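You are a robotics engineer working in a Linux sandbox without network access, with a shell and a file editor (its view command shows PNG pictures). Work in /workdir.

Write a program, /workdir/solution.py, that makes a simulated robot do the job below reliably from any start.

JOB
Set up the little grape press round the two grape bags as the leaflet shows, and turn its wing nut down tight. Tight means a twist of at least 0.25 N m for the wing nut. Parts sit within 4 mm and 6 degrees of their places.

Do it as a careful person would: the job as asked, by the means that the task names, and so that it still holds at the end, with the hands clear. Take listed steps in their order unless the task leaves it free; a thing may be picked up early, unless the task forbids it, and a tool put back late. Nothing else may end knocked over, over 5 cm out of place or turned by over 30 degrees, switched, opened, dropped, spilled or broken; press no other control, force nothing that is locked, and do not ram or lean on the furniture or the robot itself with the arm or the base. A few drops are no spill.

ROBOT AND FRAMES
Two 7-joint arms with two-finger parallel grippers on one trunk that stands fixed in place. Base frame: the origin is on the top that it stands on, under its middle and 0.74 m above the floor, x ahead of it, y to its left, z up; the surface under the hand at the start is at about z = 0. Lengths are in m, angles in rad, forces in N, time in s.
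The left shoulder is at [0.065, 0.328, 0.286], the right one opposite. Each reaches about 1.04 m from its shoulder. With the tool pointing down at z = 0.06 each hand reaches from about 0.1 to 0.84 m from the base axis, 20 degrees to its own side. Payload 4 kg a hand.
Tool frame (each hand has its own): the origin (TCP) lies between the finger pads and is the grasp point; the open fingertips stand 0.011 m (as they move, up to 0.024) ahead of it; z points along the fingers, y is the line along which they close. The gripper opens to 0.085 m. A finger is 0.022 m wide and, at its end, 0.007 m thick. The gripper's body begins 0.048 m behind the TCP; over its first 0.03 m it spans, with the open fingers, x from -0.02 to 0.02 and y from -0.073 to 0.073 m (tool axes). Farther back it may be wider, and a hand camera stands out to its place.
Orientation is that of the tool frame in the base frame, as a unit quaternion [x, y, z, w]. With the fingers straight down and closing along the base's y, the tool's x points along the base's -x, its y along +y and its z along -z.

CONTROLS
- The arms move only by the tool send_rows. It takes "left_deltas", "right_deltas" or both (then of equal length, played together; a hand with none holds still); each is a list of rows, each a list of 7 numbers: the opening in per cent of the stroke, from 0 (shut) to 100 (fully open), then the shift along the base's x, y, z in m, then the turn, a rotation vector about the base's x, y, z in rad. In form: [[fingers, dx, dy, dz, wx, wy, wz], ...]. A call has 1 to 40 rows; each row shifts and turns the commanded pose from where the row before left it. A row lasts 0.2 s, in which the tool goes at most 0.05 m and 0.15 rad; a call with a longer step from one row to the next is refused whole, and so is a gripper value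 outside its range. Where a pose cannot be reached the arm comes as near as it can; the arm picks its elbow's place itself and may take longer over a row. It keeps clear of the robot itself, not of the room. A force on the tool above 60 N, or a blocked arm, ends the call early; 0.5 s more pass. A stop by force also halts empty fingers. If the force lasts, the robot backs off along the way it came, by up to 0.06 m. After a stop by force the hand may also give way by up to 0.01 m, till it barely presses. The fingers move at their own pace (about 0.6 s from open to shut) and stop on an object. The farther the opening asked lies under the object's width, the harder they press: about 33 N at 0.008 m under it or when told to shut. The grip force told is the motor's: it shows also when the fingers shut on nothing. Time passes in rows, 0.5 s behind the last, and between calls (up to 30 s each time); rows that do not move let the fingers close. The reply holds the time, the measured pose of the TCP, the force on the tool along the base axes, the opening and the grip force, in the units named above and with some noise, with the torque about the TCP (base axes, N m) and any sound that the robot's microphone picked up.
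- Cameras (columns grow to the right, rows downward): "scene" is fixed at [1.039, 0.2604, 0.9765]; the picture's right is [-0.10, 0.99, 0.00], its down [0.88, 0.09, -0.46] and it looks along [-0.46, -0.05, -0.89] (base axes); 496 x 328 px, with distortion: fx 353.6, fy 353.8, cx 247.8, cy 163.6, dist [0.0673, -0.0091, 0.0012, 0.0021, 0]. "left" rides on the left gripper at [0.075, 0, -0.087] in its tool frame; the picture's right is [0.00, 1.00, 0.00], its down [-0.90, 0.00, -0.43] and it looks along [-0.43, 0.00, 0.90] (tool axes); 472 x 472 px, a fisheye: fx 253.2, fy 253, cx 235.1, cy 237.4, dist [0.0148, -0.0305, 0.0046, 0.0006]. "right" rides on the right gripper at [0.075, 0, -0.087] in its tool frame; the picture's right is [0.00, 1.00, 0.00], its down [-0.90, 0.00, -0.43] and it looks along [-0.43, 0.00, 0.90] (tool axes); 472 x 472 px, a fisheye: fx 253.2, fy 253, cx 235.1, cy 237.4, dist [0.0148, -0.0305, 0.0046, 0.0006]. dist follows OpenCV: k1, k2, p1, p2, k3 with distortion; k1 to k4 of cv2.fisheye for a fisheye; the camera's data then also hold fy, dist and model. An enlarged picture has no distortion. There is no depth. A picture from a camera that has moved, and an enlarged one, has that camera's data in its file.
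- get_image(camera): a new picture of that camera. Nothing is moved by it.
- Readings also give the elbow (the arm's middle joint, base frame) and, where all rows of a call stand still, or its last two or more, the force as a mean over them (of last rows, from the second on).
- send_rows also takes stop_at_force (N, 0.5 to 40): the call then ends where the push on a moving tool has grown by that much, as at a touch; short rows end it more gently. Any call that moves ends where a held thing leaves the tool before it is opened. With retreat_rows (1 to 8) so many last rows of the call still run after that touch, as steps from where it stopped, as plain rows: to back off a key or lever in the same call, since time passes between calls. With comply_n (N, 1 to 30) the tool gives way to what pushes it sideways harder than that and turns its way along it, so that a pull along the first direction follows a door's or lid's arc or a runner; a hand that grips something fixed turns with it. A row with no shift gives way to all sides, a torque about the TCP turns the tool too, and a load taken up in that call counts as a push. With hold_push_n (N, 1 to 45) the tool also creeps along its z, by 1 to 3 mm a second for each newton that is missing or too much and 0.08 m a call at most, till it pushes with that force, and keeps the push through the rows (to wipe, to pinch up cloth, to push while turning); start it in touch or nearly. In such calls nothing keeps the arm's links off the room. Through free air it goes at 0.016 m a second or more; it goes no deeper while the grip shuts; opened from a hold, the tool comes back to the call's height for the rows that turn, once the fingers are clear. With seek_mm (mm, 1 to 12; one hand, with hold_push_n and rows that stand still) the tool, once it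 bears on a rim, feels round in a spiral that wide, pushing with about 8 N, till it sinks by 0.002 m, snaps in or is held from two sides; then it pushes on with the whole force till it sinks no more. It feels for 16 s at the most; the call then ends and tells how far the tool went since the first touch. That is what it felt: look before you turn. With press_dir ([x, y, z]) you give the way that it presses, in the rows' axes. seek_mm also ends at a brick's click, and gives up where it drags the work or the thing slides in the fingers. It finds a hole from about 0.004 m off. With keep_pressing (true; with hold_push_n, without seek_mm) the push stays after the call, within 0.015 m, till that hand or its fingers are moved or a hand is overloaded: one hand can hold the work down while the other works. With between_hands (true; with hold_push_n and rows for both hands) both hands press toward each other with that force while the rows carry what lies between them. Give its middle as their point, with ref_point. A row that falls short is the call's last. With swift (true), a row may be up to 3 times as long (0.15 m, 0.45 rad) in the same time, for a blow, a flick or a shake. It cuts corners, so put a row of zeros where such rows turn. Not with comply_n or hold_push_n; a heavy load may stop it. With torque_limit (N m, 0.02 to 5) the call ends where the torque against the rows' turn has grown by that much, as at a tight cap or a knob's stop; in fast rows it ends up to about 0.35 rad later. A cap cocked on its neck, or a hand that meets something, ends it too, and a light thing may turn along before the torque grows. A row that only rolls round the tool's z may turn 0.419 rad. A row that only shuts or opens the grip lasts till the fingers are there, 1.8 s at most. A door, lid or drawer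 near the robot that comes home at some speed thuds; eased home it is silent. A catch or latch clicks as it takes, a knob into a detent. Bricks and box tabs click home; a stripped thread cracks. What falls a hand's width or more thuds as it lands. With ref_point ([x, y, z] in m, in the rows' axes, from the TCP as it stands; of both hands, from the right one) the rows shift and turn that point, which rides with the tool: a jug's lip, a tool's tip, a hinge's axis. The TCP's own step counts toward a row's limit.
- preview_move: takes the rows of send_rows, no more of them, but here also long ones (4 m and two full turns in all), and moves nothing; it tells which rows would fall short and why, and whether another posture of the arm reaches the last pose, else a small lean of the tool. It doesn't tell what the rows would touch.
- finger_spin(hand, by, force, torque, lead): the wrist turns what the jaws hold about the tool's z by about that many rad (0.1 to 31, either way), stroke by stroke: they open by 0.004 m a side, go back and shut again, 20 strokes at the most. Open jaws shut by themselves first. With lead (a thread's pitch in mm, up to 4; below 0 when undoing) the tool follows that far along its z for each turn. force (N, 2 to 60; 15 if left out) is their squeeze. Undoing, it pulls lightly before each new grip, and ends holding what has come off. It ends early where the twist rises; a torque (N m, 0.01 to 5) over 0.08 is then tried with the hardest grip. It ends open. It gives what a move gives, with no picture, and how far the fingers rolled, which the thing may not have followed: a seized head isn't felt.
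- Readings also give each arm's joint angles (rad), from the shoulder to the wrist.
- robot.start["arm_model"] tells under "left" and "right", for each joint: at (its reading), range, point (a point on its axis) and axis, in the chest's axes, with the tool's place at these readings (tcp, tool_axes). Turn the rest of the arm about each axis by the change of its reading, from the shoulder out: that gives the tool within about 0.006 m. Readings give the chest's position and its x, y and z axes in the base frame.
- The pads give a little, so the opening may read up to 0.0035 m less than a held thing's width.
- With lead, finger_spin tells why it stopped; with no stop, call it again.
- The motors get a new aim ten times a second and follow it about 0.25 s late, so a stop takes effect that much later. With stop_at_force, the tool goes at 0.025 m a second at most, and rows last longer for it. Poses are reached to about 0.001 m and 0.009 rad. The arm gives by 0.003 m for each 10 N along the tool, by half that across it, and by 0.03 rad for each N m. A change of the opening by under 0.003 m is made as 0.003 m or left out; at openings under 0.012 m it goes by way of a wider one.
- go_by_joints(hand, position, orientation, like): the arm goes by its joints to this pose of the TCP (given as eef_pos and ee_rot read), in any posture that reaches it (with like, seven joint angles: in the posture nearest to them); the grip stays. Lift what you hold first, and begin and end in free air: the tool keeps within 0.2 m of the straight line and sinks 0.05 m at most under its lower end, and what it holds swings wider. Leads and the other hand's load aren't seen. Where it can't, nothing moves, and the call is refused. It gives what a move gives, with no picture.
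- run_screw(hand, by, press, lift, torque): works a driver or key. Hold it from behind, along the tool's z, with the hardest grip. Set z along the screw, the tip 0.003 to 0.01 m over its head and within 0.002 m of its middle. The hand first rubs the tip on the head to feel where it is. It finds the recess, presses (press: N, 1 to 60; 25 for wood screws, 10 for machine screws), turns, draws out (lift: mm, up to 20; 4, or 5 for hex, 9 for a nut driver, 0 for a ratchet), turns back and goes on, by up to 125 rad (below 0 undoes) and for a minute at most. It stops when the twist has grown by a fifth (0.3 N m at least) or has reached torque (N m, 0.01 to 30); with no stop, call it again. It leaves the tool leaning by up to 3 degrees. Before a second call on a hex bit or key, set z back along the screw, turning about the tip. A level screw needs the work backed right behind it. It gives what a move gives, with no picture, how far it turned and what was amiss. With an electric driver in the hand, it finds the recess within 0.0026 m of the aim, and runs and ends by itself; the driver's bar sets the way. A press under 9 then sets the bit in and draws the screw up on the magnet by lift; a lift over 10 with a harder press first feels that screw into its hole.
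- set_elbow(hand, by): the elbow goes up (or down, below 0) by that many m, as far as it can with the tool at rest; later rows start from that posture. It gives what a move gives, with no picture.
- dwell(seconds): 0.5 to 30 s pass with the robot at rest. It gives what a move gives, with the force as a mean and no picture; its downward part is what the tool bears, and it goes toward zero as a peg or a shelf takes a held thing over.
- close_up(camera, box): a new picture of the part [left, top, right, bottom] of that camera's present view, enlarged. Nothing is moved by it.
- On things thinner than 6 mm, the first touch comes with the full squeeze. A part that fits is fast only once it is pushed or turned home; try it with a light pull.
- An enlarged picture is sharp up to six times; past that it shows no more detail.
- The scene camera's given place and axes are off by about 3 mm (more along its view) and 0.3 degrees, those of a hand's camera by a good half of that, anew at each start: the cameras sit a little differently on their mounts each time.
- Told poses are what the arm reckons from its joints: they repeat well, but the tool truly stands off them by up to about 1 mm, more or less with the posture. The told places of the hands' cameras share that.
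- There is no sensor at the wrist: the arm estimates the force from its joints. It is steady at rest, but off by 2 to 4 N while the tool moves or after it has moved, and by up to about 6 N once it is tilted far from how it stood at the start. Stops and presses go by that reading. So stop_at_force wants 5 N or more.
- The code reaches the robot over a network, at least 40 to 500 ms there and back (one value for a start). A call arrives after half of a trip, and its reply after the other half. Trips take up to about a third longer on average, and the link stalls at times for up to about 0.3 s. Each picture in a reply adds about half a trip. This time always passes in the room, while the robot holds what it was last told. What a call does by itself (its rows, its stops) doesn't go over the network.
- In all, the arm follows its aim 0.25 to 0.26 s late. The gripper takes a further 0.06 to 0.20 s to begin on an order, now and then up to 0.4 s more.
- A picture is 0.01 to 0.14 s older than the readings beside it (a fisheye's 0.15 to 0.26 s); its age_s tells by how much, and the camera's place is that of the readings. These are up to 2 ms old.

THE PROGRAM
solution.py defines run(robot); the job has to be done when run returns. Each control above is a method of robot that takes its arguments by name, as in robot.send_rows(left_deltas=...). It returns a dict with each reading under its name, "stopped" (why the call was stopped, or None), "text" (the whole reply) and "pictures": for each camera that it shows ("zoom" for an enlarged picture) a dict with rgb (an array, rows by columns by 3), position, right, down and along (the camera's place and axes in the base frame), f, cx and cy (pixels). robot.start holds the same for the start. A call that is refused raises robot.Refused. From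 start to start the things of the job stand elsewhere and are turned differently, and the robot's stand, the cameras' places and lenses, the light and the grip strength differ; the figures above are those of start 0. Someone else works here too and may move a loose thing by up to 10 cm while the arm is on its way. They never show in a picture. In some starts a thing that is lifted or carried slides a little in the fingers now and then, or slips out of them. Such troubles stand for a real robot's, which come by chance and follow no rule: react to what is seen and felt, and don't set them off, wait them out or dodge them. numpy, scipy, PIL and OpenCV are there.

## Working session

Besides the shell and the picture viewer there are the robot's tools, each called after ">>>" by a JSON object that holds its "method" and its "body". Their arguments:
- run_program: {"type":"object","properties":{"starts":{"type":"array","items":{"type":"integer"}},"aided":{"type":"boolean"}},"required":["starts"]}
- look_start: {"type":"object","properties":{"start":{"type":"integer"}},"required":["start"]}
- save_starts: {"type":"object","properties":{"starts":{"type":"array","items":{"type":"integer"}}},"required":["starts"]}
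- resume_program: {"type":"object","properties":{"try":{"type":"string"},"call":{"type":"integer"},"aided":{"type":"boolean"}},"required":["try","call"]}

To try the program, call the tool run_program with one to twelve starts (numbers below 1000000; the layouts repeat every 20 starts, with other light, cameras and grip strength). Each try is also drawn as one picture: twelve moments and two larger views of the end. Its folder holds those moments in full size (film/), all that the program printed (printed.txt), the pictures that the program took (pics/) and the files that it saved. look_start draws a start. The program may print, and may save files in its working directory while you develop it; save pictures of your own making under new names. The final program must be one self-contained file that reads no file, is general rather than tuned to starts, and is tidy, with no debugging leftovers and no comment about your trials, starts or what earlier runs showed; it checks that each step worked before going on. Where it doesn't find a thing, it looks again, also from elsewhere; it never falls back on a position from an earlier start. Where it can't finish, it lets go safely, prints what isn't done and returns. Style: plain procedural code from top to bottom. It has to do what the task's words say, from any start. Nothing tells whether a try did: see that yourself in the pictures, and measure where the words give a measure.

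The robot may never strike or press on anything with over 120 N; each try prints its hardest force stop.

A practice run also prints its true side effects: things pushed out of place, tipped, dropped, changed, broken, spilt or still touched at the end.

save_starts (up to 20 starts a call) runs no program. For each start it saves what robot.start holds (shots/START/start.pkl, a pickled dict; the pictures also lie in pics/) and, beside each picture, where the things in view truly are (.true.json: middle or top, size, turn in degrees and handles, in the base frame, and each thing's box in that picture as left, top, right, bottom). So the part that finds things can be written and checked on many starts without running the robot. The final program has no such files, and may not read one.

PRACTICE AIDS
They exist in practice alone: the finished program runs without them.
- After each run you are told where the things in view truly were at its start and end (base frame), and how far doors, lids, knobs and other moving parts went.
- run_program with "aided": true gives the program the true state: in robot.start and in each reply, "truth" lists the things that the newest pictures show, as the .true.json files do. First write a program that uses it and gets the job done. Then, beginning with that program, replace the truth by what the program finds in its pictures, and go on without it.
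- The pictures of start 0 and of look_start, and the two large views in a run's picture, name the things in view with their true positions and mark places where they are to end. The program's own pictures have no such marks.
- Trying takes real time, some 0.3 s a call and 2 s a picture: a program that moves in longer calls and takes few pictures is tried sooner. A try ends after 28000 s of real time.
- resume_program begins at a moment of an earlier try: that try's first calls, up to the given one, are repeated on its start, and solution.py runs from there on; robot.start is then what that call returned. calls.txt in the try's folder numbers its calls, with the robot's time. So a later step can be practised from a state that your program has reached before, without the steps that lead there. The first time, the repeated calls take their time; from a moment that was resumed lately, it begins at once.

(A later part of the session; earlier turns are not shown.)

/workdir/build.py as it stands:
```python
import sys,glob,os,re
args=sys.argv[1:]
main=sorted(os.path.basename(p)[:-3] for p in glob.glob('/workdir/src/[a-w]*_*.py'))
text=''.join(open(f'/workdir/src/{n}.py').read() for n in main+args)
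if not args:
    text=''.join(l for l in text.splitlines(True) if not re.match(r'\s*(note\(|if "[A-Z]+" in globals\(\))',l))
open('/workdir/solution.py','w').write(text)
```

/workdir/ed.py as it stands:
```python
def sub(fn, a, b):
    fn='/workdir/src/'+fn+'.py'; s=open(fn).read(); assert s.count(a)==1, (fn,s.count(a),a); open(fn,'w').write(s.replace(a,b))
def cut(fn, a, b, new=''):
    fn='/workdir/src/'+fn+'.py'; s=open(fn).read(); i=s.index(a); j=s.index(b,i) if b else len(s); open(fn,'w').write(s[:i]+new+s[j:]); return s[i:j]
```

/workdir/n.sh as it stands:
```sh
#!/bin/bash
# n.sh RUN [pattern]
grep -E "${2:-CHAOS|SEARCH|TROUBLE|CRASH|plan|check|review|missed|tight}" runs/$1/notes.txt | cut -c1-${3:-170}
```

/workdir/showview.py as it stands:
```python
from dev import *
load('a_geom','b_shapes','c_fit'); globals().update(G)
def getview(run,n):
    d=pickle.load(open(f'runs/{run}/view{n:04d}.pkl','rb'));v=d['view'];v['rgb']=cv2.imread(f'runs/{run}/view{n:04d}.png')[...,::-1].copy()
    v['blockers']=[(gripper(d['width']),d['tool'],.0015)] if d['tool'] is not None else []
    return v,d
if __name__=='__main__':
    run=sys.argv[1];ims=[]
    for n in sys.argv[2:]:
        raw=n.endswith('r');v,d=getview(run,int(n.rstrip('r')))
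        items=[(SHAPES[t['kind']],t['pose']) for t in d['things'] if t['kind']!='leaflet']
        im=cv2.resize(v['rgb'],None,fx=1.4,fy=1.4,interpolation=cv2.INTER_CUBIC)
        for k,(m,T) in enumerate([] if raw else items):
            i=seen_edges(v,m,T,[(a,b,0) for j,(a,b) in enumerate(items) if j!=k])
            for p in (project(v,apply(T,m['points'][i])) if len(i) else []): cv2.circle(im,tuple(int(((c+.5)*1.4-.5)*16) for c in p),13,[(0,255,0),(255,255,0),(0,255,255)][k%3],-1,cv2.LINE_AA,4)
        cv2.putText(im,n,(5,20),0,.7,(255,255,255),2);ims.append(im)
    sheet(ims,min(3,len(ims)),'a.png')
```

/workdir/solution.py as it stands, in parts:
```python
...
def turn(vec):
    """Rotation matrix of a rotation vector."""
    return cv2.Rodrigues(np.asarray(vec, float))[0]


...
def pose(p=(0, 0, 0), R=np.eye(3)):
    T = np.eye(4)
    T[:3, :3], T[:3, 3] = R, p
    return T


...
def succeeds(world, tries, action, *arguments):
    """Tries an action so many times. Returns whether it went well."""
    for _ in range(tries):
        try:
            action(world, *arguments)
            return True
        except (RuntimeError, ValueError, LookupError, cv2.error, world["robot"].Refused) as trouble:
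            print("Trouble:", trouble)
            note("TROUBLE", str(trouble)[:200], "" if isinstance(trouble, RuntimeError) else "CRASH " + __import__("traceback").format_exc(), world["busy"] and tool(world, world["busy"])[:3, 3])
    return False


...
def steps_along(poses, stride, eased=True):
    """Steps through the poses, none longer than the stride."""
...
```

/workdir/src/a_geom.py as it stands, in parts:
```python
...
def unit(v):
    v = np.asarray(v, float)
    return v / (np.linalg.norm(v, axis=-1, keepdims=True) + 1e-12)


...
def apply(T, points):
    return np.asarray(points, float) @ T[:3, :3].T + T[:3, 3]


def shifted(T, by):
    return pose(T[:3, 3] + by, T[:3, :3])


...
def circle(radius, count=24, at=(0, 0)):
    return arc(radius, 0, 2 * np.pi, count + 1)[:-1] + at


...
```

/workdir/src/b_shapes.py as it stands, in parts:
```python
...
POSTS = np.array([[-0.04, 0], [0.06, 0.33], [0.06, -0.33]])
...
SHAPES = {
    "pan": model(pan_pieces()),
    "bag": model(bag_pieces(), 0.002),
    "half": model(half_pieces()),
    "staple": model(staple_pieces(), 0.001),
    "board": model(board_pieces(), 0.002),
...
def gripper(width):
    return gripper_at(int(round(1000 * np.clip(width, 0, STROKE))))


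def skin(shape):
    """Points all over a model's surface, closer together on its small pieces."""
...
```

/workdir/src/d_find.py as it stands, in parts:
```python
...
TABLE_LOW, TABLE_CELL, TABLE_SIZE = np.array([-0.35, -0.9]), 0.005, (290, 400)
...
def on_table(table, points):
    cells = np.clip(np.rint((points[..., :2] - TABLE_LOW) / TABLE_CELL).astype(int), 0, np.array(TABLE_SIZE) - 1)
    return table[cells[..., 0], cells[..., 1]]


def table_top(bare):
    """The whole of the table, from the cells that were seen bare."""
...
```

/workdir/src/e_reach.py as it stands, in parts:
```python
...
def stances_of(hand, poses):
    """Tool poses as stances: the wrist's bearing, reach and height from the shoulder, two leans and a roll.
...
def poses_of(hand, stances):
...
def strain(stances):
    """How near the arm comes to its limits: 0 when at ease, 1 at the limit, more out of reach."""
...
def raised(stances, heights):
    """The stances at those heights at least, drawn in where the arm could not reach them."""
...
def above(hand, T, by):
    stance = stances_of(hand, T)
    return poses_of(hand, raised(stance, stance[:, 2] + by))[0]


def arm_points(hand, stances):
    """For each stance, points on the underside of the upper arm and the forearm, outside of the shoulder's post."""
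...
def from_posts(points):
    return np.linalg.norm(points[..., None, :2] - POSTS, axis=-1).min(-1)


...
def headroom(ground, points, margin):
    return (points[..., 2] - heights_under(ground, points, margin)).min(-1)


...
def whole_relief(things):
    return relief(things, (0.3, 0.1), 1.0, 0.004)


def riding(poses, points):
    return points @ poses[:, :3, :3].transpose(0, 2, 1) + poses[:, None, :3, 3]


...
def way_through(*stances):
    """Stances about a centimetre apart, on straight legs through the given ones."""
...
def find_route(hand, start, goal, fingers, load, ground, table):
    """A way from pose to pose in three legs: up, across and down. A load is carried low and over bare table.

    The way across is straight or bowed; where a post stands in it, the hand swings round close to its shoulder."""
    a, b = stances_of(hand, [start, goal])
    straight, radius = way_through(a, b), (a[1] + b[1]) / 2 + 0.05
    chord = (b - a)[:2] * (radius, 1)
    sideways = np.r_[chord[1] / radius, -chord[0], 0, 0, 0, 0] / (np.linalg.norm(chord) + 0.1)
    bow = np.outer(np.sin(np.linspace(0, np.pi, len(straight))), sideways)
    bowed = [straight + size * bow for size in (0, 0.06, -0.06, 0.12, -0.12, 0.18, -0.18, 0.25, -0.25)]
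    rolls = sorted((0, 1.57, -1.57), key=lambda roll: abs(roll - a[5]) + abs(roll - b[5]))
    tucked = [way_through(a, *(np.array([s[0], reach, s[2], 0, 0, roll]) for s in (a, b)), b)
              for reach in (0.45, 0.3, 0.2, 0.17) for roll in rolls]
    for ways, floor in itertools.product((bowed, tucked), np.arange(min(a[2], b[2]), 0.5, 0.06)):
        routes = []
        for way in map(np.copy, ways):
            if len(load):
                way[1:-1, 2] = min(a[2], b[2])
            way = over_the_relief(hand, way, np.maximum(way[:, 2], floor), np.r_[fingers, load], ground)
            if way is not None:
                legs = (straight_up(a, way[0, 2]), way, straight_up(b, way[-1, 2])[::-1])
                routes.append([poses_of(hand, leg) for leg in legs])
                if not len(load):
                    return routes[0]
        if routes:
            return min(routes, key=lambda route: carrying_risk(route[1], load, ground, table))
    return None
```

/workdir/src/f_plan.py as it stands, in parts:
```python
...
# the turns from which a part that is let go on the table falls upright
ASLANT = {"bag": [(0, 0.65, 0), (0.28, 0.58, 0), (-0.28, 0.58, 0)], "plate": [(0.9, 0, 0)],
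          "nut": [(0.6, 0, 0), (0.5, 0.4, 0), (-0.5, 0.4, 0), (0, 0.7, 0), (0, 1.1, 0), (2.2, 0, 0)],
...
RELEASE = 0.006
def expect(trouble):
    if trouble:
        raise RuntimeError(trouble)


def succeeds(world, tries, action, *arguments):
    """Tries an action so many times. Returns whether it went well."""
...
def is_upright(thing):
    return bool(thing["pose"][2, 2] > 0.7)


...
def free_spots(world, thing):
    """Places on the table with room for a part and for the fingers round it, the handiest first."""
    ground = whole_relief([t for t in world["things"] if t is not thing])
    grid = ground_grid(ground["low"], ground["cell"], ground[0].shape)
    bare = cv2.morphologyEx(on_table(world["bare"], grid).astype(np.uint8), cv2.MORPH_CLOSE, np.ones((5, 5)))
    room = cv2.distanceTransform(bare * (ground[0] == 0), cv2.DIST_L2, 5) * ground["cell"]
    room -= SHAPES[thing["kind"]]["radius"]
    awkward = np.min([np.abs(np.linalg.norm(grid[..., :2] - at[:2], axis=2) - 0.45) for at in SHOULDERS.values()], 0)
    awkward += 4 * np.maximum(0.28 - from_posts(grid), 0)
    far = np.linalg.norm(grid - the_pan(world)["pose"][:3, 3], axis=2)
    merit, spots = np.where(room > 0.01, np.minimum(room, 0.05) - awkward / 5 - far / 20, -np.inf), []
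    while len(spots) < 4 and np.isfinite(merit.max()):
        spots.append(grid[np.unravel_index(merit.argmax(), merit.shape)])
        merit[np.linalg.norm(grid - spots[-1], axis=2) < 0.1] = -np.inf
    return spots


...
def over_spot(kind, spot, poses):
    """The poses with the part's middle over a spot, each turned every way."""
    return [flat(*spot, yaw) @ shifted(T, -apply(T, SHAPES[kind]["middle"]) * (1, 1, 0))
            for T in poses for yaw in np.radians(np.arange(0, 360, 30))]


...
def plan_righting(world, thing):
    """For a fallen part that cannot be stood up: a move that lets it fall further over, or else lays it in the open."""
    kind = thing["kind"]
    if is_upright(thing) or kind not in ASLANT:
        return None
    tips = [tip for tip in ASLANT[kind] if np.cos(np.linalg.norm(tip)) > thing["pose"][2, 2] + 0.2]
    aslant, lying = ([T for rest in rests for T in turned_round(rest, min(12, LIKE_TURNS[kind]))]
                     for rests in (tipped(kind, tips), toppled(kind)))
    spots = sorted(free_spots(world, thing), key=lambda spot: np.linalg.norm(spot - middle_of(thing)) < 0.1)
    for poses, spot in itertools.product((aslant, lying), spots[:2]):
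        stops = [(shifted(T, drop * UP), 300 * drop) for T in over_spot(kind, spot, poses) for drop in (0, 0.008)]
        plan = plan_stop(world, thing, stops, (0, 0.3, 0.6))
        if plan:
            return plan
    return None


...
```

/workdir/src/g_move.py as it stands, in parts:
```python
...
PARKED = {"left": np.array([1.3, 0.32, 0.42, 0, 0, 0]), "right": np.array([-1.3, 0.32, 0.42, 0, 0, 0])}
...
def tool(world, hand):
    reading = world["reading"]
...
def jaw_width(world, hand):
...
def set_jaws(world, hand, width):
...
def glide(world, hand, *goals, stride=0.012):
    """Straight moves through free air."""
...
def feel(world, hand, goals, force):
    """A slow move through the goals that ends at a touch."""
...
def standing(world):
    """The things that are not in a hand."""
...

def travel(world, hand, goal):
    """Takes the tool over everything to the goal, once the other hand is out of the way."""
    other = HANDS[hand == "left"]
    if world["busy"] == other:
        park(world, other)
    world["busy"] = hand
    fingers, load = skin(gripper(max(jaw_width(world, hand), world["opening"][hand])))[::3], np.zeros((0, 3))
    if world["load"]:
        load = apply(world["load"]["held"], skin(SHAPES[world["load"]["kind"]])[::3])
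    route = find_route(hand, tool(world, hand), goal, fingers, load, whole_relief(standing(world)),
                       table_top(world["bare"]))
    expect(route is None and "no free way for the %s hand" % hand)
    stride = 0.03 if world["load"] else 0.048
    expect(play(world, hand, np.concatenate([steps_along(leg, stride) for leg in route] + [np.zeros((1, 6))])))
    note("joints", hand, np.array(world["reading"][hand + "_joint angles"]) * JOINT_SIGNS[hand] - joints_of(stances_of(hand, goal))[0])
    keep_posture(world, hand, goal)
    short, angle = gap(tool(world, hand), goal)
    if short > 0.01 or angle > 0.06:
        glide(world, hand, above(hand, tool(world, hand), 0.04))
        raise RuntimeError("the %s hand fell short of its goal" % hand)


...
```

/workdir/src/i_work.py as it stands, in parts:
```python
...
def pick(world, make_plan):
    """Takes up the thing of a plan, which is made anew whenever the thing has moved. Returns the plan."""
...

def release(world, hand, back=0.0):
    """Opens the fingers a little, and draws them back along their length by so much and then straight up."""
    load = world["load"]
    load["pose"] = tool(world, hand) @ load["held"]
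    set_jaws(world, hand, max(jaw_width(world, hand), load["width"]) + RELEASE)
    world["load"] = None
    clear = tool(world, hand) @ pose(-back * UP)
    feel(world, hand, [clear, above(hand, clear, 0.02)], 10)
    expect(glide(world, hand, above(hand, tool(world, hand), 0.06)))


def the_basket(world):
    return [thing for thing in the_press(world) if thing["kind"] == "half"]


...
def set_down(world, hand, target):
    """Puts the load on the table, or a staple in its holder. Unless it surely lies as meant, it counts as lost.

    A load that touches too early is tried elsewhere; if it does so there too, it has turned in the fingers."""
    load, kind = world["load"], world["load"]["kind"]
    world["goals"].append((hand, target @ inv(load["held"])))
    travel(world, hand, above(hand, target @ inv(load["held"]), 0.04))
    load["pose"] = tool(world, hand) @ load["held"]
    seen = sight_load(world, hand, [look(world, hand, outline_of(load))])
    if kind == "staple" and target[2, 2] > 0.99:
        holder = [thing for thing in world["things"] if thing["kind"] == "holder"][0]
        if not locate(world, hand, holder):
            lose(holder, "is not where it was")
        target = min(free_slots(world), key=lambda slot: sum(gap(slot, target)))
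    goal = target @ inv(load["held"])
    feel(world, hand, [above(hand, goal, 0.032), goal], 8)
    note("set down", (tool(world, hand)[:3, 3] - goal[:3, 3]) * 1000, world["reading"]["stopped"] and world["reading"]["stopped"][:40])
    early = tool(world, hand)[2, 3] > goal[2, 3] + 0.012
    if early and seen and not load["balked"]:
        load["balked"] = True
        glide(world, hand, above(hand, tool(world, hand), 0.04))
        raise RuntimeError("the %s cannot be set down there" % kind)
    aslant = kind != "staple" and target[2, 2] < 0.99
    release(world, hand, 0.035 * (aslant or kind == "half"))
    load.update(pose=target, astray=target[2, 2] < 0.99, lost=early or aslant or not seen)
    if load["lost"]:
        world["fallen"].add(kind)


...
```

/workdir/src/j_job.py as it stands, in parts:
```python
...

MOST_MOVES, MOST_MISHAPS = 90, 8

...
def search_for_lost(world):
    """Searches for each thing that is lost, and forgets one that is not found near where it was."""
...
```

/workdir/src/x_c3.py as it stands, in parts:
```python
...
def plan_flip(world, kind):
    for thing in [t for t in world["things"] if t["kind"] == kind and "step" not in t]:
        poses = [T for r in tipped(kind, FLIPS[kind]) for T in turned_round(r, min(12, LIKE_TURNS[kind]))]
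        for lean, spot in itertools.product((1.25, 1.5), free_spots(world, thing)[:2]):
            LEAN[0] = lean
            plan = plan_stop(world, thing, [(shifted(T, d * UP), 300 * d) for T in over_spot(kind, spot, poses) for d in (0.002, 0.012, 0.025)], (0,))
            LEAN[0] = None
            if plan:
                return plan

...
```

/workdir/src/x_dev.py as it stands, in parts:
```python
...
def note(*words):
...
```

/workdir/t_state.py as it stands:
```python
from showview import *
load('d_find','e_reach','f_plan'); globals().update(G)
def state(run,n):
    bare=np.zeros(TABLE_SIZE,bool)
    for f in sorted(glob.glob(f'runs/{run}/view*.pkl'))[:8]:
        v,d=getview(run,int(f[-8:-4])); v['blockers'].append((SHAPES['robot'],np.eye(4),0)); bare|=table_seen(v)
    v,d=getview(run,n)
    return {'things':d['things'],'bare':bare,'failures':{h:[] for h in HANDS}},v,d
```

View /workdir/runs/039_start163/film.png

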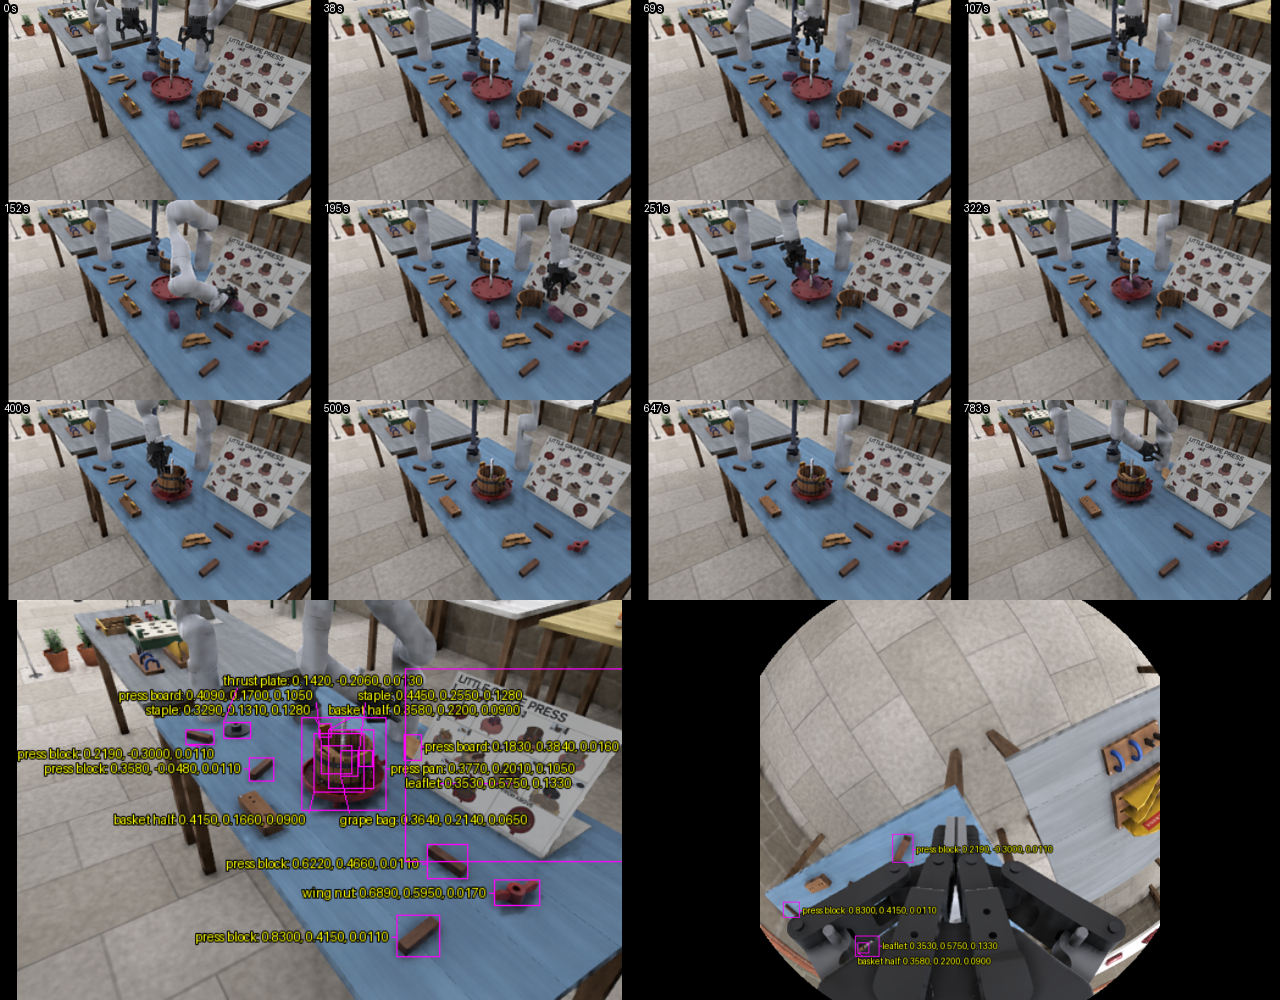

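```bash
cd /workdir && ./n.sh 039_start157 "." 200 | sed -n '/^\[2158\]/,/^\[2175\]/p' | grep -v "joints\|posture"; ./n.sh 039_start157 "SEARCH" 400 | awk '{print $8}' | sort | uniq -c | head; cat > t_163.py <<'EOF'
from t_state import *
world,v,d=state('039_start163',276)
load_=[t for t,l in zip(d['things'],d['load']) if l][0]; T=d['tool']
others=[t for t in d['things'] if t is not load_]; ground=whole_relief(others)
L=apply(T@load_['held'],skin(SHAPES['board'])); F=apply(T,skin(gripper(.013))); A=arm_points('left',stances_of('left',T))[0]
for n,P in (('load',L),('hand',F),('arm',A)): print(n,from_posts(P).min().round(3),[headroom(ground,P,m).round(3) for m in (0.004,0.016)])
tab=table_top(world['bare']); im=np.dstack([tab*120,world['bare']*200,tab*0]).astype(np.uint8); cv2.imwrite('v/a.png',cv2.resize(im,None,fx=2,fy=2))
world,v,d=state('039_start157',2158); tab=table_top(world['bare']); im2=np.dstack([tab*120,world['bare']*200,tab*0]).astype(np.uint8)
for p in ((0.496,-0.329),(0.485,0.172)): cv2.circle(im2,tuple(int(x) for x in ((np.array(p)-TABLE_LOW)/TABLE_CELL)[::-1]),4,(0,0,255),-1)
cv2.imwrite('v/a.png',cv2.resize(np.hstack([im,im2]),None,fx=1.5,fy=1.5))
EOF
python t_163.py
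```

```text
[2158] SEARCH bag 0.92 [0.494, -0.329, 0.019] 84 [([0.496, -0.329, 0.02], 13.0, 96), ([0.412, 0.305, 0.065], 88.0, 0)]
[2158] CHAOS flip bag False
[2158] plan bag right 3.0 [0.489, -0.305, 0.019] 0.08 [0.116, 0.628, -0.016, -0.115, 0.675, 0.078] True
[2160] locate bag 1.0 136 1 2.969
[2162] locate bag 0.99 128 1 0.562
[2165] grip 0.05 40.7 [0.0, 0.001]
[2167] load bag 1.0 0 1 [-0.942, -0.157] [-0.752, 0.123, -0.577] [-0.295, 0.093, 0.151] w 0.05
[2171] load bag 1.0 0 1 [-0.215, -0.809] [-0.169, -0.745, -0.21] [0.06, -0.251, -0.236] w 0.05
[2172] set down [-0.262, -0.042, 0.521] None
[2176] SOUND ['heard: thud']
[2184] SEARCH bag 0.39 [0.42, 0.281, 0.097] 22 [([0.951, -0.486, -0.72], -28.0, 96), ([0.412, 0.305, 0.065], 88.0, 0)]
[2184] CHAOS flip bag False
[2184] TROUBLE no bag is found  [0.504, 0.144, 0.277]
[2220] [('block', [0.58, -0.012], 30), ('plate', [0.237, -0.08], 0), ('board', [0.441, 0.685], 161), ('board', [0.462, -0.135], 80), ('block', [0.571, 0.053], 10), ('holder', [0.58, 0.301], 90), ('pan
[2220] CHAOS flip bag False
[2220] TROUBLE no bag is found  [0.212, 0.721, 0.396]
[2255] [('block', [0.58, -0.012], 30), ('plate', [0.237, -0.08], 0), ('board', [0.441, 0.685], 161), ('board', [0.462, -0.135], 80), ('block', [0.571, 0.053], 10), ('holder', [0.58, 0.301], 90), ('pan
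[2255] CHAOS flip bag False
[2255] TROUBLE no bag is found  [0.211, 0.721, 0.396]
[2290] [('pan', [0.394, 0.305], 88), ('leaflet', [0.091, 0.626], 88), ('plate', [0.234, -0.082], 0), ('block', [0.58, -0.012], 30), ('board', [0.443, 0.685], 161), ('board', [0.461, -0.134], 81), ('ho
[2290] CHAOS flip bag False
[2290] TROUBLE no bag is found  [0.212, 0.722, 0.396]
[2325] [('pan', [0.394, 0.305], 88), ('leaflet', [0.091, 0.626], 88), ('plate', [0.234, -0.082], 0), ('block', [0.58, -0.012], 30), ('board', [0.443, 0.685], 161), ('board', [0.461, -0.134], 81), ('ho
[2325] CHAOS flip bag False
[2325] TROUBLE no bag is found  [0.212, 0.721, 0.396]
[2360] [('pan', [0.394, 0.305], 88), ('leaflet', [0.091, 0.626], 88), ('plate', [0.234, -0.082], 0), ('block', [0.58, -0.012], 30), ('board', [0.443, 0.685], 161), ('board', [0.461, -0.134], 81), ('ho
[2360] CHAOS flip bag False
[2360] TROUBLE no bag is found  [0.212, 0.721, 0.396]
[2397] [('pan', [0.394, 0.305], 88), ('leaflet', [0.091, 0.626], 88), ('plate', [0.234, -0.081], 0), ('block', [0.58, -0.012], 30), ('board', [0.441, 0.685], 161), ('board', [0.461, -0.134], 80), ('bl
[2397] CHAOS flip bag False
[2397] TROUBLE no bag is found  [0.212, 0.721, 0.397]
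[2432] [('pan', [0.394, 0.305], 88), ('leaflet', [0.091, 0.626], 88), ('plate', [0.234, -0.081], 0), ('block', [0.58, -0.012], 30), ('board', [0.441, 0.685], 161), ('board', [0.461, -0.134], 80), ('bl
[2432] CHAOS flip bag False
[2432] TROUBLE no bag is found  [0.213, 0.721, 0.396]
[2467] [('pan', [0.394, 0.305], 88), ('leaflet', [0.091, 0.626], 88), ('plate', [0.234, -0.081], 0), ('block', [0.58, -0.012], 30), ('board', [0.441, 0.685], 161), ('board', [0.461, -0.134], 80), ('bl
[2467] CHAOS flip bag False
[2467] TROUBLE no bag is found  [0.211, 0.721, 0.396]
[2503] [('pan', [0.394, 0.305], 88), ('leaflet', [0.091, 0.626], 88), ('plate', [0.235, -0.082], 0), ('block', [0.58, -0.012], 30), ('board', [0.441, 0.685], 161), ('holder', [0.579, 0.3], 90), ('boar
      1 22
      3 83
     36 84
     34 85
      5 86
load 0.044 [np.float64(-0.787), np.float64(-0.789)]
hand 0.065 [np.float64(0.053), np.float64(-0.723)]
arm 0.124 [np.float64(0.205), np.float64(0.205)]
```

View /workdir/v/a.png

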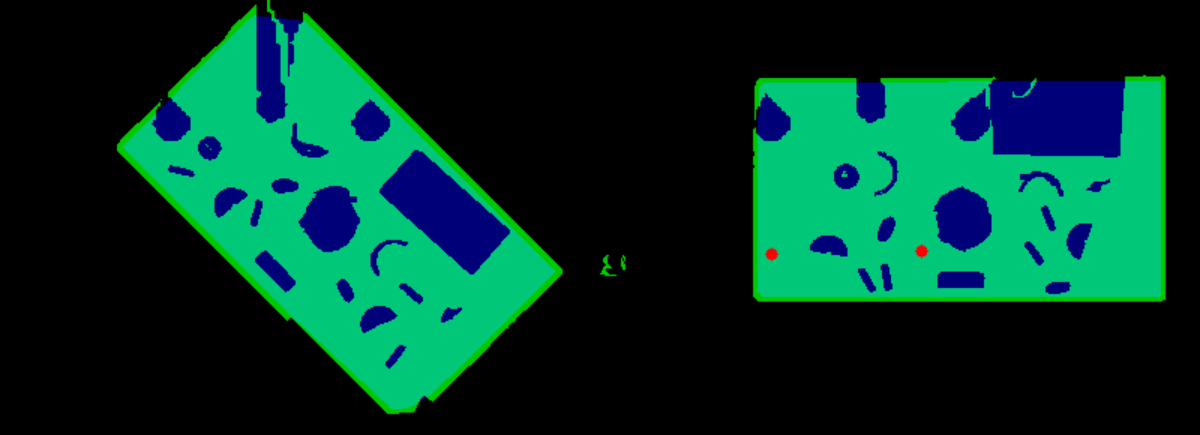

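```bash
cd /workdir && python - <<'EOF'
from ed import *
sub('f_plan','''ASLANT = {"bag": [(0, 0.65, 0), (0.28, 0.58, 0), (-0.28, 0.58, 0)], "plate": [(0.9, 0, 0)],''',
'''ASLANT = {"bag": [(0.53, 0, 0)], "plate": [(0.9, 0, 0)],''')
sub('f_plan','''    awkward += 4 * np.maximum(0.28 - from_posts(grid), 0)
''','''    from_edge = cv2.distanceTransform(np.uint8(on_table(table_top(world["bare"]), grid)), cv2.DIST_L2, 5)
    awkward += 4 * np.maximum(0.28 - from_posts(grid), 0) + 4 * np.maximum(0.14 - from_edge * ground["cell"], 0)
''')
sub('f_plan','''for T in over_spot(kind, spot, poses) for drop in (0, 0.008)]''','''for T in over_spot(kind, spot, poses)
                 for drop in (0, 0.004, 0.008)]''')
cut('i_work','def release(','def the_basket','''def release(world, hand, retreat=()):
    """Opens the fingers a little, and draws them back by the shifts of the retreat and then straight up."""
    load = world["load"]
    load["pose"] = tool(world, hand) @ load["held"]
    set_jaws(world, hand, max(jaw_width(world, hand), load["width"]) + RELEASE)
    world["load"] = None
    way = list(itertools.accumulate(retreat, shifted, initial=tool(world, hand)))
    feel(world, hand, [*way[1:], above(hand, way[-1], 0.02)], 10)
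    expect(glide(world, hand, above(hand, tool(world, hand), 0.06)))


''')
sub('i_work','''    aslant = kind != "staple" and target[2, 2] < 0.99
    release(world, hand, 0.035 * (aslant or kind == "half"))
''','''    aslant, back = kind != "staple" and target[2, 2] < 0.99, -tool(world, hand)[:3, 2]
    # drawn back level, the upper finger wipes a part that stands aslant over onto its foot
    release(world, hand, [0.025 * unit(back * (1, 1, 0))] * aslant + [0.035 * back] * (aslant or kind == "half"))
''')
sub('j_job','MOST_MOVES, MOST_MISHAPS = 90, 8','MOST_MOVES, MOST_MISHAPS = 64, 6')
sub('g_move','''    route = find_route(hand, tool(world, hand), goal, fingers, load, whole_relief(standing(world)),
                       table_top(world["bare"]))
    expect(route is None and "no free way for the %s hand" % hand)
''','''    ground, table = whole_relief(standing(world)), table_top(world["bare"])
    route = find_route(hand, tool(world, hand), goal, fingers, load, ground, table)
    if route is None and back_off(world, hand, np.r_[fingers, load]):
        route = find_route(hand, tool(world, hand), goal, fingers, load, ground, table)
    expect(route is None and "no free way for the %s hand" % hand)
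''')
sub('g_move','''def travel(world''','''def back_off(world, hand, body):
    """Draws a hand or its load away from a post that it is close to. Returns whether it was."""
    offsets = (apply(tool(world, hand), body)[:, None, :2] - POSTS).reshape(-1, 2)
    nearest = offsets[np.linalg.norm(offsets, axis=1).argmin()]
    lack = 0.085 - np.linalg.norm(nearest)
    if lack > 0.005:
        feel(world, hand, [shifted(tool(world, hand), np.r_[lack * unit(nearest), 0])], 8)
    return lack > 0.005


def travel(world''')
EOF
cat > src/x_bag.py <<'EOF'


def assemble(world):
    for kind in ["bag", "bag", "nut", "bag", "plate", "bag"]:
        try:
            for _ in range(3):
                things = [t for t in world["things"] if t["kind"] == kind]
                lying = [t for t in things if not is_upright(t)]
                if _ and not lying:
                    break
                plan = pick(world, lambda: (plan_righting(world, lying[0]) if lying else plan_flip(world, kind)) or expect("no plan"))
                note("CHAOS", "right" if lying else "flip", kind, np.degrees(np.arccos(plan["stop"][2, 2])), apply(plan["stop"], SHAPES[kind]["corners"])[:, 2].min())
                set_down(world, plan["hand"], plan["stop"])
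                search_for_lost(world)
        except RuntimeError as e:
            note("TROUBLE", str(e)); succeeds(world, 1, regroup)
EOF
python t_right.py 037_start160 40 2 bag; python t_right.py 037_start160 40 3 bag; python - <<'EOF'
import sys; sys.argv=['']
from t_state import *
world,v,d=state('039_start163',276)
load_=[t for t,l in zip(d['things'],d['load']) if l][0]; T=d['tool']
others=[t for t in d['things'] if t is not load_]; ground=whole_relief(others)
L=apply(load_['held'],skin(SHAPES['board'])[::3]); F=skin(gripper(.013))[::3]
off=(apply(T,np.r_[F,L])[:,None,:2]-POSTS).reshape(-1,2); n=off[np.linalg.norm(off,axis=1).argmin()]; lack=.085-np.linalg.norm(n)
T2=shifted(T,np.r_[lack*unit(n),0]); print(lack,n,from_posts(apply(T2,np.r_[F,L])).min())
print(find_route('left',T2,poses_of('left',np.array([0,.5,.1,0,0,0]))[0],F,L,ground,table_top(world['bare'])) is not None)
EOF
```

```text
bag 0 [ 0.23 -0.1 ] 2s left cost 6.1 w 0.050 open 0.062 run 0.00 skew 0.00 leans [0, 60] tilt 30 drop 0.008
bag 0 [0.42 0.4 ] 1s left cost 9.5 w 0.050 open 0.057 run 0.00 skew 0.00 leans [6, 60] tilt 30 drop 0.008
bag 0 [0.61 0.17] 4s left cost 5.7 w 0.050 open 0.070 run 0.00 skew 0.00 leans [0, 60] tilt 30 drop 0.008
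bag 0 [ 0.46 -0.08] 3s left cost 6.9 w 0.050 open 0.057 run 0.00 skew 0.00 leans [0, 60] tilt 30 drop 0.008
bag 0 [0.65 0.22] 2s left cost 5.7 w 0.050 open 0.070 run 0.00 skew 0.00 leans [0, 60] tilt 30 drop 0.008
bag 0 [0.2  0.29] 3s right cost 7.1 w 0.050 open 0.070 run 0.00 skew 0.00 leans [6, 60] tilt 30 drop 0.008
0.04139561067690388 [0.03232004 0.02927043] 0.08499999999905067
False
```

```bash
cd /workdir && cat > t_163.py <<'EOF'
from t_state import *
world,v,d=state('039_start163',276)
load_=[t for t,l in zip(d['things'],d['load']) if l][0]; T=d['tool']
others=[t for t in d['things'] if t is not load_]; ground=whole_relief(others)
L=apply(load_['held'],skin(SHAPES['board'])[::3]); F=skin(gripper(.013))[::3]; B=np.r_[F,L]
off=(apply(T,B)[:,None,:2]-POSTS).reshape(-1,2); n=off[np.linalg.norm(off,axis=1).argmin()]; lack=.085-np.linalg.norm(n)
T2=shifted(T,np.r_[lack*unit(n),0])
a=stances_of('left',T2)[0]; print(a.round(2),strain(a))
for h in (a[2],0.05,0.1,0.2,0.3):
    s=raised(a,h); P=poses_of('left',s); print(s.round(2),strain(s).round(2),from_posts(riding(P,B)).min().round(3),headroom(ground,riding(P,B),.016).round(3),headroom(ground,arm_points('left',s),.016).round(3))
for g in ([0,.5,.1,0,0,0],[-.5,.5,.15,0,0,0],[-.9,.5,.2,0,0,-1.8],PARKED['left']):
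    print(find_route('left',T2,poses_of('left',np.array(g))[0],F,L,ground,table_top(world['bare'])) is not None)
EOF
python t_163.py
```

```text
[-0.79  0.32 -0.03 -0.97 -0.02 -1.94] [0.18496803]
[[-0.79  0.32 -0.03 -0.97 -0.02 -1.94]] [0.18] 0.085 [-0.01] [0.05]
[[-0.79  0.32  0.05 -0.97 -0.02 -1.94]] [0.15] 0.085 [0.071] [0.131]
[[-0.79  0.32  0.1  -0.97 -0.02 -1.94]] [0.] 0.085 [0.121] [0.181]
[[-0.79  0.32  0.2  -0.97 -0.02 -1.94]] [0.] 0.085 [0.221] [0.281]
[[-0.79  0.32  0.3  -0.97 -0.02 -1.94]] [1.62] 0.085 [0.321] [0.381]Traceback (most recent call last):
  File "/workdir/t_163.py", line 11, in <module>
    for g in ([0,.5,.1,0,0,0],[-.5,.5,.15,0,0,0],[-.9,.5,.2,0,0,-1.8],PARKED['left']):
                                                                      ^^^^^^
NameError: name 'PARKED' is not defined
```

```bash
cd /workdir && sed -i "s/PARKED\['left'\]/[1.3,.32,.42,0,0,0]/" t_163.py && cat >> t_163.py <<'EOF'
b=np.array([0,.5,.1,0,0,0]); way=way_through(a,b)
P=poses_of('left',way); print(from_posts(riding(P,B)).min(1)[::6].round(3))
EOF
python t_163.py | tail -6
```

```text
False
False
True
False
[0.085 0.046 0.008 0.033 0.069 0.107 0.146 0.185 0.223 0.259 0.293 0.325
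 0.353 0.374 0.393 0.411 0.426 0.44 ]
```

```bash
cd /workdir && python - <<'EOF'
from ed import *
sub('e_reach','''    tucked = [way_through(a, *(np.array([s[0], reach, s[2], 0, 0, roll]) for s in (a, b)), b)
              for reach in (0.45, 0.3, 0.2, 0.17) for roll in rolls]
''','''    tucked = [way_through(a, *(s * (1, 1, 1, 0, 0, 1) for s in (a, b)), b)]
    tucked += [way_through(a, *(np.array([s[0], reach, s[2], 0, 0, roll]) for s in (a, b)), b)
               for reach in (0.45, 0.3, 0.2, 0.17) for roll in rolls]
''')
sub('e_reach','''where a post stands in it, the hand swings round close to its shoulder."""''','''where a post stands in it, the hand hangs down and swings round closer."""''')
EOF
python t_163.py | tail -6; python build.py x_dev x_c3 x_bag
```

```text
True
True
True
True
[0.085 0.046 0.008 0.033 0.069 0.107 0.146 0.185 0.223 0.259 0.293 0.325
 0.353 0.374 0.393 0.411 0.426 0.44 ]
```

>>> {"method": "run_program", "body": {"starts": [157,161], "aided": true}}

```text
start 157: the program ran to its end; ended at 331 s after 107 calls; force stops 0; side effects: grape bag0 is still touched; picture: runs/040_start157/film.png
truly, at the start (base frame, m): press pan middle [0.393, 0.305, 0.105], turned 88.0 degrees; basket half middle [0.228, 0.054, 0.05], turned -5.0 degrees; staple middle [0.58, 0.258, 0.033], turned -180.0 degrees; grape bag middle [0.412, 0.052, 0.025], turned -24.0 degrees; press board middle [0.462, -0.135, 0.015], turned 80.0 degrees; press block middle [0.571, 0.053, 0.011], turned 10.0 degrees; press block middle [0.579, -0.012, 0.011], turned -150.0 degrees; basket half middle [0.259, 0.569, 0.05], turned 84.0 degrees; staple middle [0.58, 0.342, 0.033], turned -180.0 degrees; grape bag middle [0.603, 0.619, 0.025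], turned -81.0 degrees; press board middle [0.443, 0.686, 0.015], turned 161.0 degrees; press block middle [0.49, 0.542, 0.011], turned -146.0 degrees; press block middle [0.375, 0.59, 0.011], turned -160.0 degrees; thrust plate middle [0.236, -0.082, 0.013], turned 98.0 degrees; wing nut middle [0.271, 0.75, 0.017], turned 113.0 degrees; leaflet middle [0.071, 0.618, 0.133], turned 89.0 degrees
truly, at the end (base frame, m): press pan middle [0.393, 0.305, 0.105], turned 88.0 degrees; basket half middle [0.228, 0.054, 0.05], turned -5.0 degrees; grape bag middle [0.46, 0.12, 0.03], turned -61.0 degrees; press board middle [0.462, -0.135, 0.015], turned 80.0 degrees; press block middle [0.571, 0.053, 0.011], turned 10.0 degrees; press block middle [0.579, -0.012, 0.011], turned -150.0 degrees; basket half middle [0.259, 0.569, 0.05], turned 84.0 degrees; grape bag middle [0.603, 0.619, 0.025], turned -81.0 degrees; press board middle [0.443, 0.686, 0.015], turned 161.0 degrees; press block middle [0.49, 0.542, 0.011], turned -146.0 degrees; press block middle [0.375, 0.59, 0.011], turned -160.0 degrees; thrust plate middle [0.236, -0.082, 0.013], turned 98.0 degrees; wing nut middle [0.271, 0.75, 0.017], turned 113.0 degrees; back board middle [0.3, -0.895, 0.07], turned 90.0 degrees
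CRASH ^^^^^^
  File "solution.py", line 1976, in set_down
    release(world, hand, [0.025 * unit(back * (1, 1, 0))] * aslant + [0.035 * back] * (aslant or kind == "half"))
                         ~~~~~~~~~~~~~~~~~~~~~~~~~~~~~~~~~^~~~~~~~
TypeError: can't multiply sequence by non-int of type 'numpy.bool'

start 161: the program ran to its end; ended at 142 s after 50 calls; force stops 0; side effects: grape bag0 is still touched; picture: runs/040_start161/film.png
truly, at the start (base frame, m): press pan middle [0.423, 0.113, 0.105], turned 57.0 degrees; basket half middle [0.203, 0.019, 0.05], turned 135.0 degrees; staple middle [0.522, -0.086, 0.033], turned 135.0 degrees; grape bag middle [0.285, -0.16, 0.025], turned -20.0 degrees; press board middle [0.19, -0.254, 0.015], turned -3.0 degrees; press block middle [0.363, -0.208, 0.011], turned 30.0 degrees; press block middle [0.298, -0.319, 0.011], turned 11.0 degrees; basket half middle [0.633, 0.495, 0.05], turned -127.0 degrees; staple middle [0.581, -0.027, 0.033], turned 135.0 degrees; grape bag middle [0.536, 0.329, 0.025], turned 130.0 degrees; press board middle [0.716, 0.223, 0.015], turned 36.0 degrees; press block middle [0.63, 0.162, 0.011], turned 120.0 degrees; press block middle [0.774, 0.174, 0.011], turned 41.0 degrees; thrust plate middle [0.097, -0.115, 0.013], turned -155.0 degrees; wing nut middle [0.654, 0.35, 0.017], turned -92.0 degrees; leaflet middle [0.373, 0.495, 0.133], turned 43.0 degrees
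truly, at the end (base frame, m): press pan middle [0.423, 0.113, 0.105], turned 57.0 degrees; basket half middle [0.203, 0.019, 0.05], turned 135.0 degrees; staple middle [0.522, -0.086, 0.033], turned 135.0 degrees; grape bag middle [0.384, -0.084, 0.029], turned -29.0 degrees; press board middle [0.19, -0.254, 0.015], turned -3.0 degrees; press block middle [0.363, -0.208, 0.011], turned 30.0 degrees; press block middle [0.298, -0.319, 0.011], turned 11.0 degrees; basket half middle [0.633, 0.495, 0.05], turned -127.0 degrees; staple middle [0.581, -0.027, 0.033], turned 135.0 degrees; grape bag middle [0.536, 0.329, 0.025], turned 130.0 degrees; press board middle [0.716, 0.223, 0.015], turned 36.0 degrees; press block middle [0.63, 0.162, 0.011], turned 120.0 degrees; press block middle [0.774, 0.174, 0.011], turned 41.0 degrees; thrust plate middle [0.097, -0.115, 0.013], turned -155.0 degrees; wing nut middle [0.654, 0.35, 0.017], turned -92.0 degrees
CRASH ^^^^^^
  File "solution.py", line 1976, in set_down
    release(world, hand, [0.025 * unit(back * (1, 1, 0))] * aslant + [0.035 * back] * (aslant or kind == "half"))
                         ~~~~~~~~~~~~~~~~~~~~~~~~~~~~~~~~~^~~~~~~~
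TypeError: can't multiply sequence by non-int of type 'numpy.bool'
```

```bash
cd /workdir && ./n.sh 040_start157 "CHAOS|SEARCH|TROUBLE|plan|missed|set down|grip|load" 200 | head -30; python - <<'EOF'
from ed import *
sub('i_work','''    aslant, back = kind != "staple" and target[2, 2] < 0.99, -tool(world, hand)[:3, 2]
    # drawn back level, the upper finger wipes a part that stands aslant over onto its foot
    release(world, hand, [0.025 * unit(back * (1, 1, 0))] * aslant + [0.035 * back] * (aslant or kind == "half"))
''','''    aslant, back = kind != "staple" and target[2, 2] < 0.99, -tool(world, hand)[:3, 2]
    # drawn back level, the upper finger wipes a part that stands aslant over onto its foot
    release(world, hand, [0.025 * aslant * unit(back * (1, 1, 0)), 0.035 * (aslant or kind == "half") * back])
''')
sub('f_plan','(RuntimeError, ValueError, LookupError, cv2.error, world["robot"].Refused)','(RuntimeError, ValueError, TypeError, LookupError, cv2.error, world["robot"].Refused)')
EOF
python build.py x_dev x_c3 x_bag; python - <<'EOF'
import numpy as np, importlib.util
sp=importlib.util.spec_from_file_location('s','/workdir/solution.py'); s=importlib.util.module_from_spec(sp); sp.loader.exec_module(s)
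T=s.pose((.4,.3,.05),s.turn((.9,0,0))@s.DOWN); back=-T[:3,2]
for aslant in (np.True_,np.False_,False):
    way=list(s.itertools.accumulate([0.025*aslant*s.unit(back*(1,1,0)),0.035*(aslant or False)*back],s.shifted,initial=T))
    print(len(s.steps_along([T,*way[1:],s.above('left',way[-1],.02)],.004,False)))
EOF
```

```text
[37] plan bag right 4.3 [0.412, 0.052, 0.0] 0.062 [0.827, 0.519, 0.074, 0.0, 0.0, -1.248] True
[46] grip 0.04 40.6 [0.0, 0.005]
[48] load bag 1.0 0 1 [-0.265, 1.163] [-0.429, 0.645, -0.12] [-0.136, 1.142, -0.335] w 0.04
[48] CHAOS flip bag 57.296 0.002
[49] TROUBLE stopped in row 10 (right hand): the held thing left the tool; the commanded pose is now the measured one
[58] SEARCH bag 0.94 [0.379, 0.042, 0.024] 3 [([0.38, 0.042, 0.025], -19.0, 0), ([0.603, 0.619, 0.025], -81.0, 0)]
[86] SEARCH bag 0.94 [0.379, 0.042, 0.025] 2 [([0.38, 0.042, 0.025], -19.0, 0), ([0.603, 0.619, 0.025], -81.0, 0)]
[94] SEARCH bag 0.94 [0.603, 0.619, 0.024] 2 [([0.38, 0.042, 0.025], -19.0, 0), ([0.603, 0.619, 0.025], -81.0, 0)]
[94] plan bag left 4.3 [0.379, 0.042, 0.0] 0.062 [-0.735, 0.43, 0.074, 0.0, 0.0, 0.405] True
[101] grip 0.04 41.0 [0.001, 0.002]
[103] load bag 1.0 0 1 [-0.056, 0.87] [-0.278, 0.66, -0.041] [-0.164, 0.956, -0.213] w 0.04
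[103] CHAOS flip bag 57.296 0.002
[106] load bag 1.0 0 1 [-0.161, 0.553] [-0.326, -0.758, -0.095] [-0.092, 0.839, -0.024] w 0.04
[107] set down [0.063, -0.087, -0.551] None
    set_down(world, plan["hand"], plan["stop"])
21
6
6
```

>>> {"method": "run_program", "body": {"starts": [157,161], "aided": true}}

```text
start 157: the program ran to its end; ended at 1346 s after 422 calls; force stops 0; side effects: none; picture: runs/041_start157/film.png
truly, at the start (base frame, m): press pan middle [0.393, 0.305, 0.105], turned 88.0 degrees; basket half middle [0.228, 0.054, 0.05], turned -5.0 degrees; staple middle [0.58, 0.258, 0.033], turned -180.0 degrees; grape bag middle [0.412, 0.052, 0.025], turned -24.0 degrees; press board middle [0.462, -0.135, 0.015], turned 80.0 degrees; press block middle [0.571, 0.053, 0.011], turned 10.0 degrees; press block middle [0.579, -0.012, 0.011], turned -150.0 degrees; basket half middle [0.259, 0.569, 0.05], turned 84.0 degrees; staple middle [0.58, 0.342, 0.033], turned -180.0 degrees; grape bag middle [0.603, 0.619, 0.025], turned -81.0 degrees; press board middle [0.443, 0.686, 0.015], turned 161.0 degrees; press block middle [0.49, 0.542, 0.011], turned -146.0 degrees; press block middle [0.375, 0.59, 0.011], turned -160.0 degrees; thrust plate middle [0.236, -0.082, 0.013], turned 98.0 degrees; wing nut middle [0.271, 0.75, 0.017], turned 113.0 degrees; leaflet middle [0.071, 0.618, 0.133], turned 89.0 degrees
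truly, at the end (base frame, m): press pan middle [0.393, 0.306, 0.105], turned 88.0 degrees; basket half middle [0.228, 0.054, 0.05], turned -5.0 degrees; staple middle [0.58, 0.258, 0.033], turned -180.0 degrees; grape bag middle [0.356, -0.06, 0.02], turned -59.0 degrees; press board middle [0.462, -0.135, 0.015], turned 80.0 degrees; press block middle [0.571, 0.053, 0.011], turned 10.0 degrees; press block middle [0.579, -0.012, 0.011], turned -150.0 degrees; basket half middle [0.259, 0.569, 0.05], turned 84.0 degrees; staple middle [0.58, 0.342, 0.033], turned -180.0 degrees; grape bag middle [0.603, 0.619, 0.025], turned -81.0 degrees; press board middle [0.443, 0.686, 0.015], turned 161.0 degrees; press block middle [0.49, 0.542, 0.011], turned -146.0 degrees; press block middle [0.375, 0.59, 0.011], turned -160.0 degrees; thrust plate middle [0.403, 0.529, 0.013], turned 98.0 degrees; wing nut middle [0.505, 0.182, 0.017], turned 4.0 degrees; leaflet middle [0.071, 0.618, 0.133], turned 89.0 degrees
Not done: bag (2), half (2), staple (2), board (2), block (2), block (2), plate (1), nut (1).

start 161: the program ran to its end; ended at 1169 s after 376 calls; force stops 0; side effects: none; picture: runs/041_start161/film.png
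truly, at the start (base frame, m): press pan middle [0.423, 0.113, 0.105], turned 57.0 degrees; basket half middle [0.203, 0.019, 0.05], turned 135.0 degrees; staple middle [0.522, -0.086, 0.033], turned 135.0 degrees; grape bag middle [0.285, -0.16, 0.025], turned -20.0 degrees; press board middle [0.19, -0.254, 0.015], turned -3.0 degrees; press block middle [0.363, -0.208, 0.011], turned 30.0 degrees; press block middle [0.298, -0.319, 0.011], turned 11.0 degrees; basket half middle [0.633, 0.495, 0.05], turned -127.0 degrees; staple middle [0.581, -0.027, 0.033], turned 135.0 degrees; grape bag middle [0.536, 0.329, 0.025], turned 130.0 degrees; press board middle [0.716, 0.223, 0.015], turned 36.0 degrees; press block middle [0.63, 0.162, 0.011], turned 120.0 degrees; press block middle [0.774, 0.174, 0.011], turned 41.0 degrees; thrust plate middle [0.097, -0.115, 0.013], turned -155.0 degrees; wing nut middle [0.654, 0.35, 0.017], turned -92.0 degrees; leaflet middle [0.373, 0.495, 0.133], turned 43.0 degrees
truly, at the end (base frame, m): press pan middle [0.423, 0.113, 0.105], turned 57.0 degrees; basket half middle [0.204, 0.016, 0.05], turned 126.0 degrees; staple middle [0.522, -0.086, 0.033], turned 135.0 degrees; grape bag middle [0.236, 0.04, 0.02], turned 65.0 degrees; press board middle [0.19, -0.254, 0.015], turned -3.0 degrees; press block middle [0.363, -0.208, 0.011], turned 30.0 degrees; press block middle [0.298, -0.319, 0.011], turned 11.0 degrees; basket half middle [0.633, 0.495, 0.05], turned -127.0 degrees; staple middle [0.581, -0.027, 0.033], turned 135.0 degrees; grape bag middle [0.536, 0.329, 0.025], turned 130.0 degrees; press board middle [0.716, 0.223, 0.015], turned 36.0 degrees; press block middle [0.63, 0.162, 0.011], turned 120.0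 degrees; press block middle [0.774, 0.174, 0.011], turned 41.0 degrees; thrust plate middle [0.242, 0.152, 0.013], turned 45.0 degrees; wing nut middle [0.4, -0.068, 0.017], turned 167.0 degrees; leaflet middle [0.342, 0.541, 0.133], turned 59.0 degrees
Trouble: stopped in row 12 (left hand): the arm was blocked (upper arm on something outside); the commanded pose is now the measured one
Trouble: the bag cannot be set down there
Not done: bag (2), half (2), staple (2), board (2), block (2), block (2), plate (1), nut (1).
```

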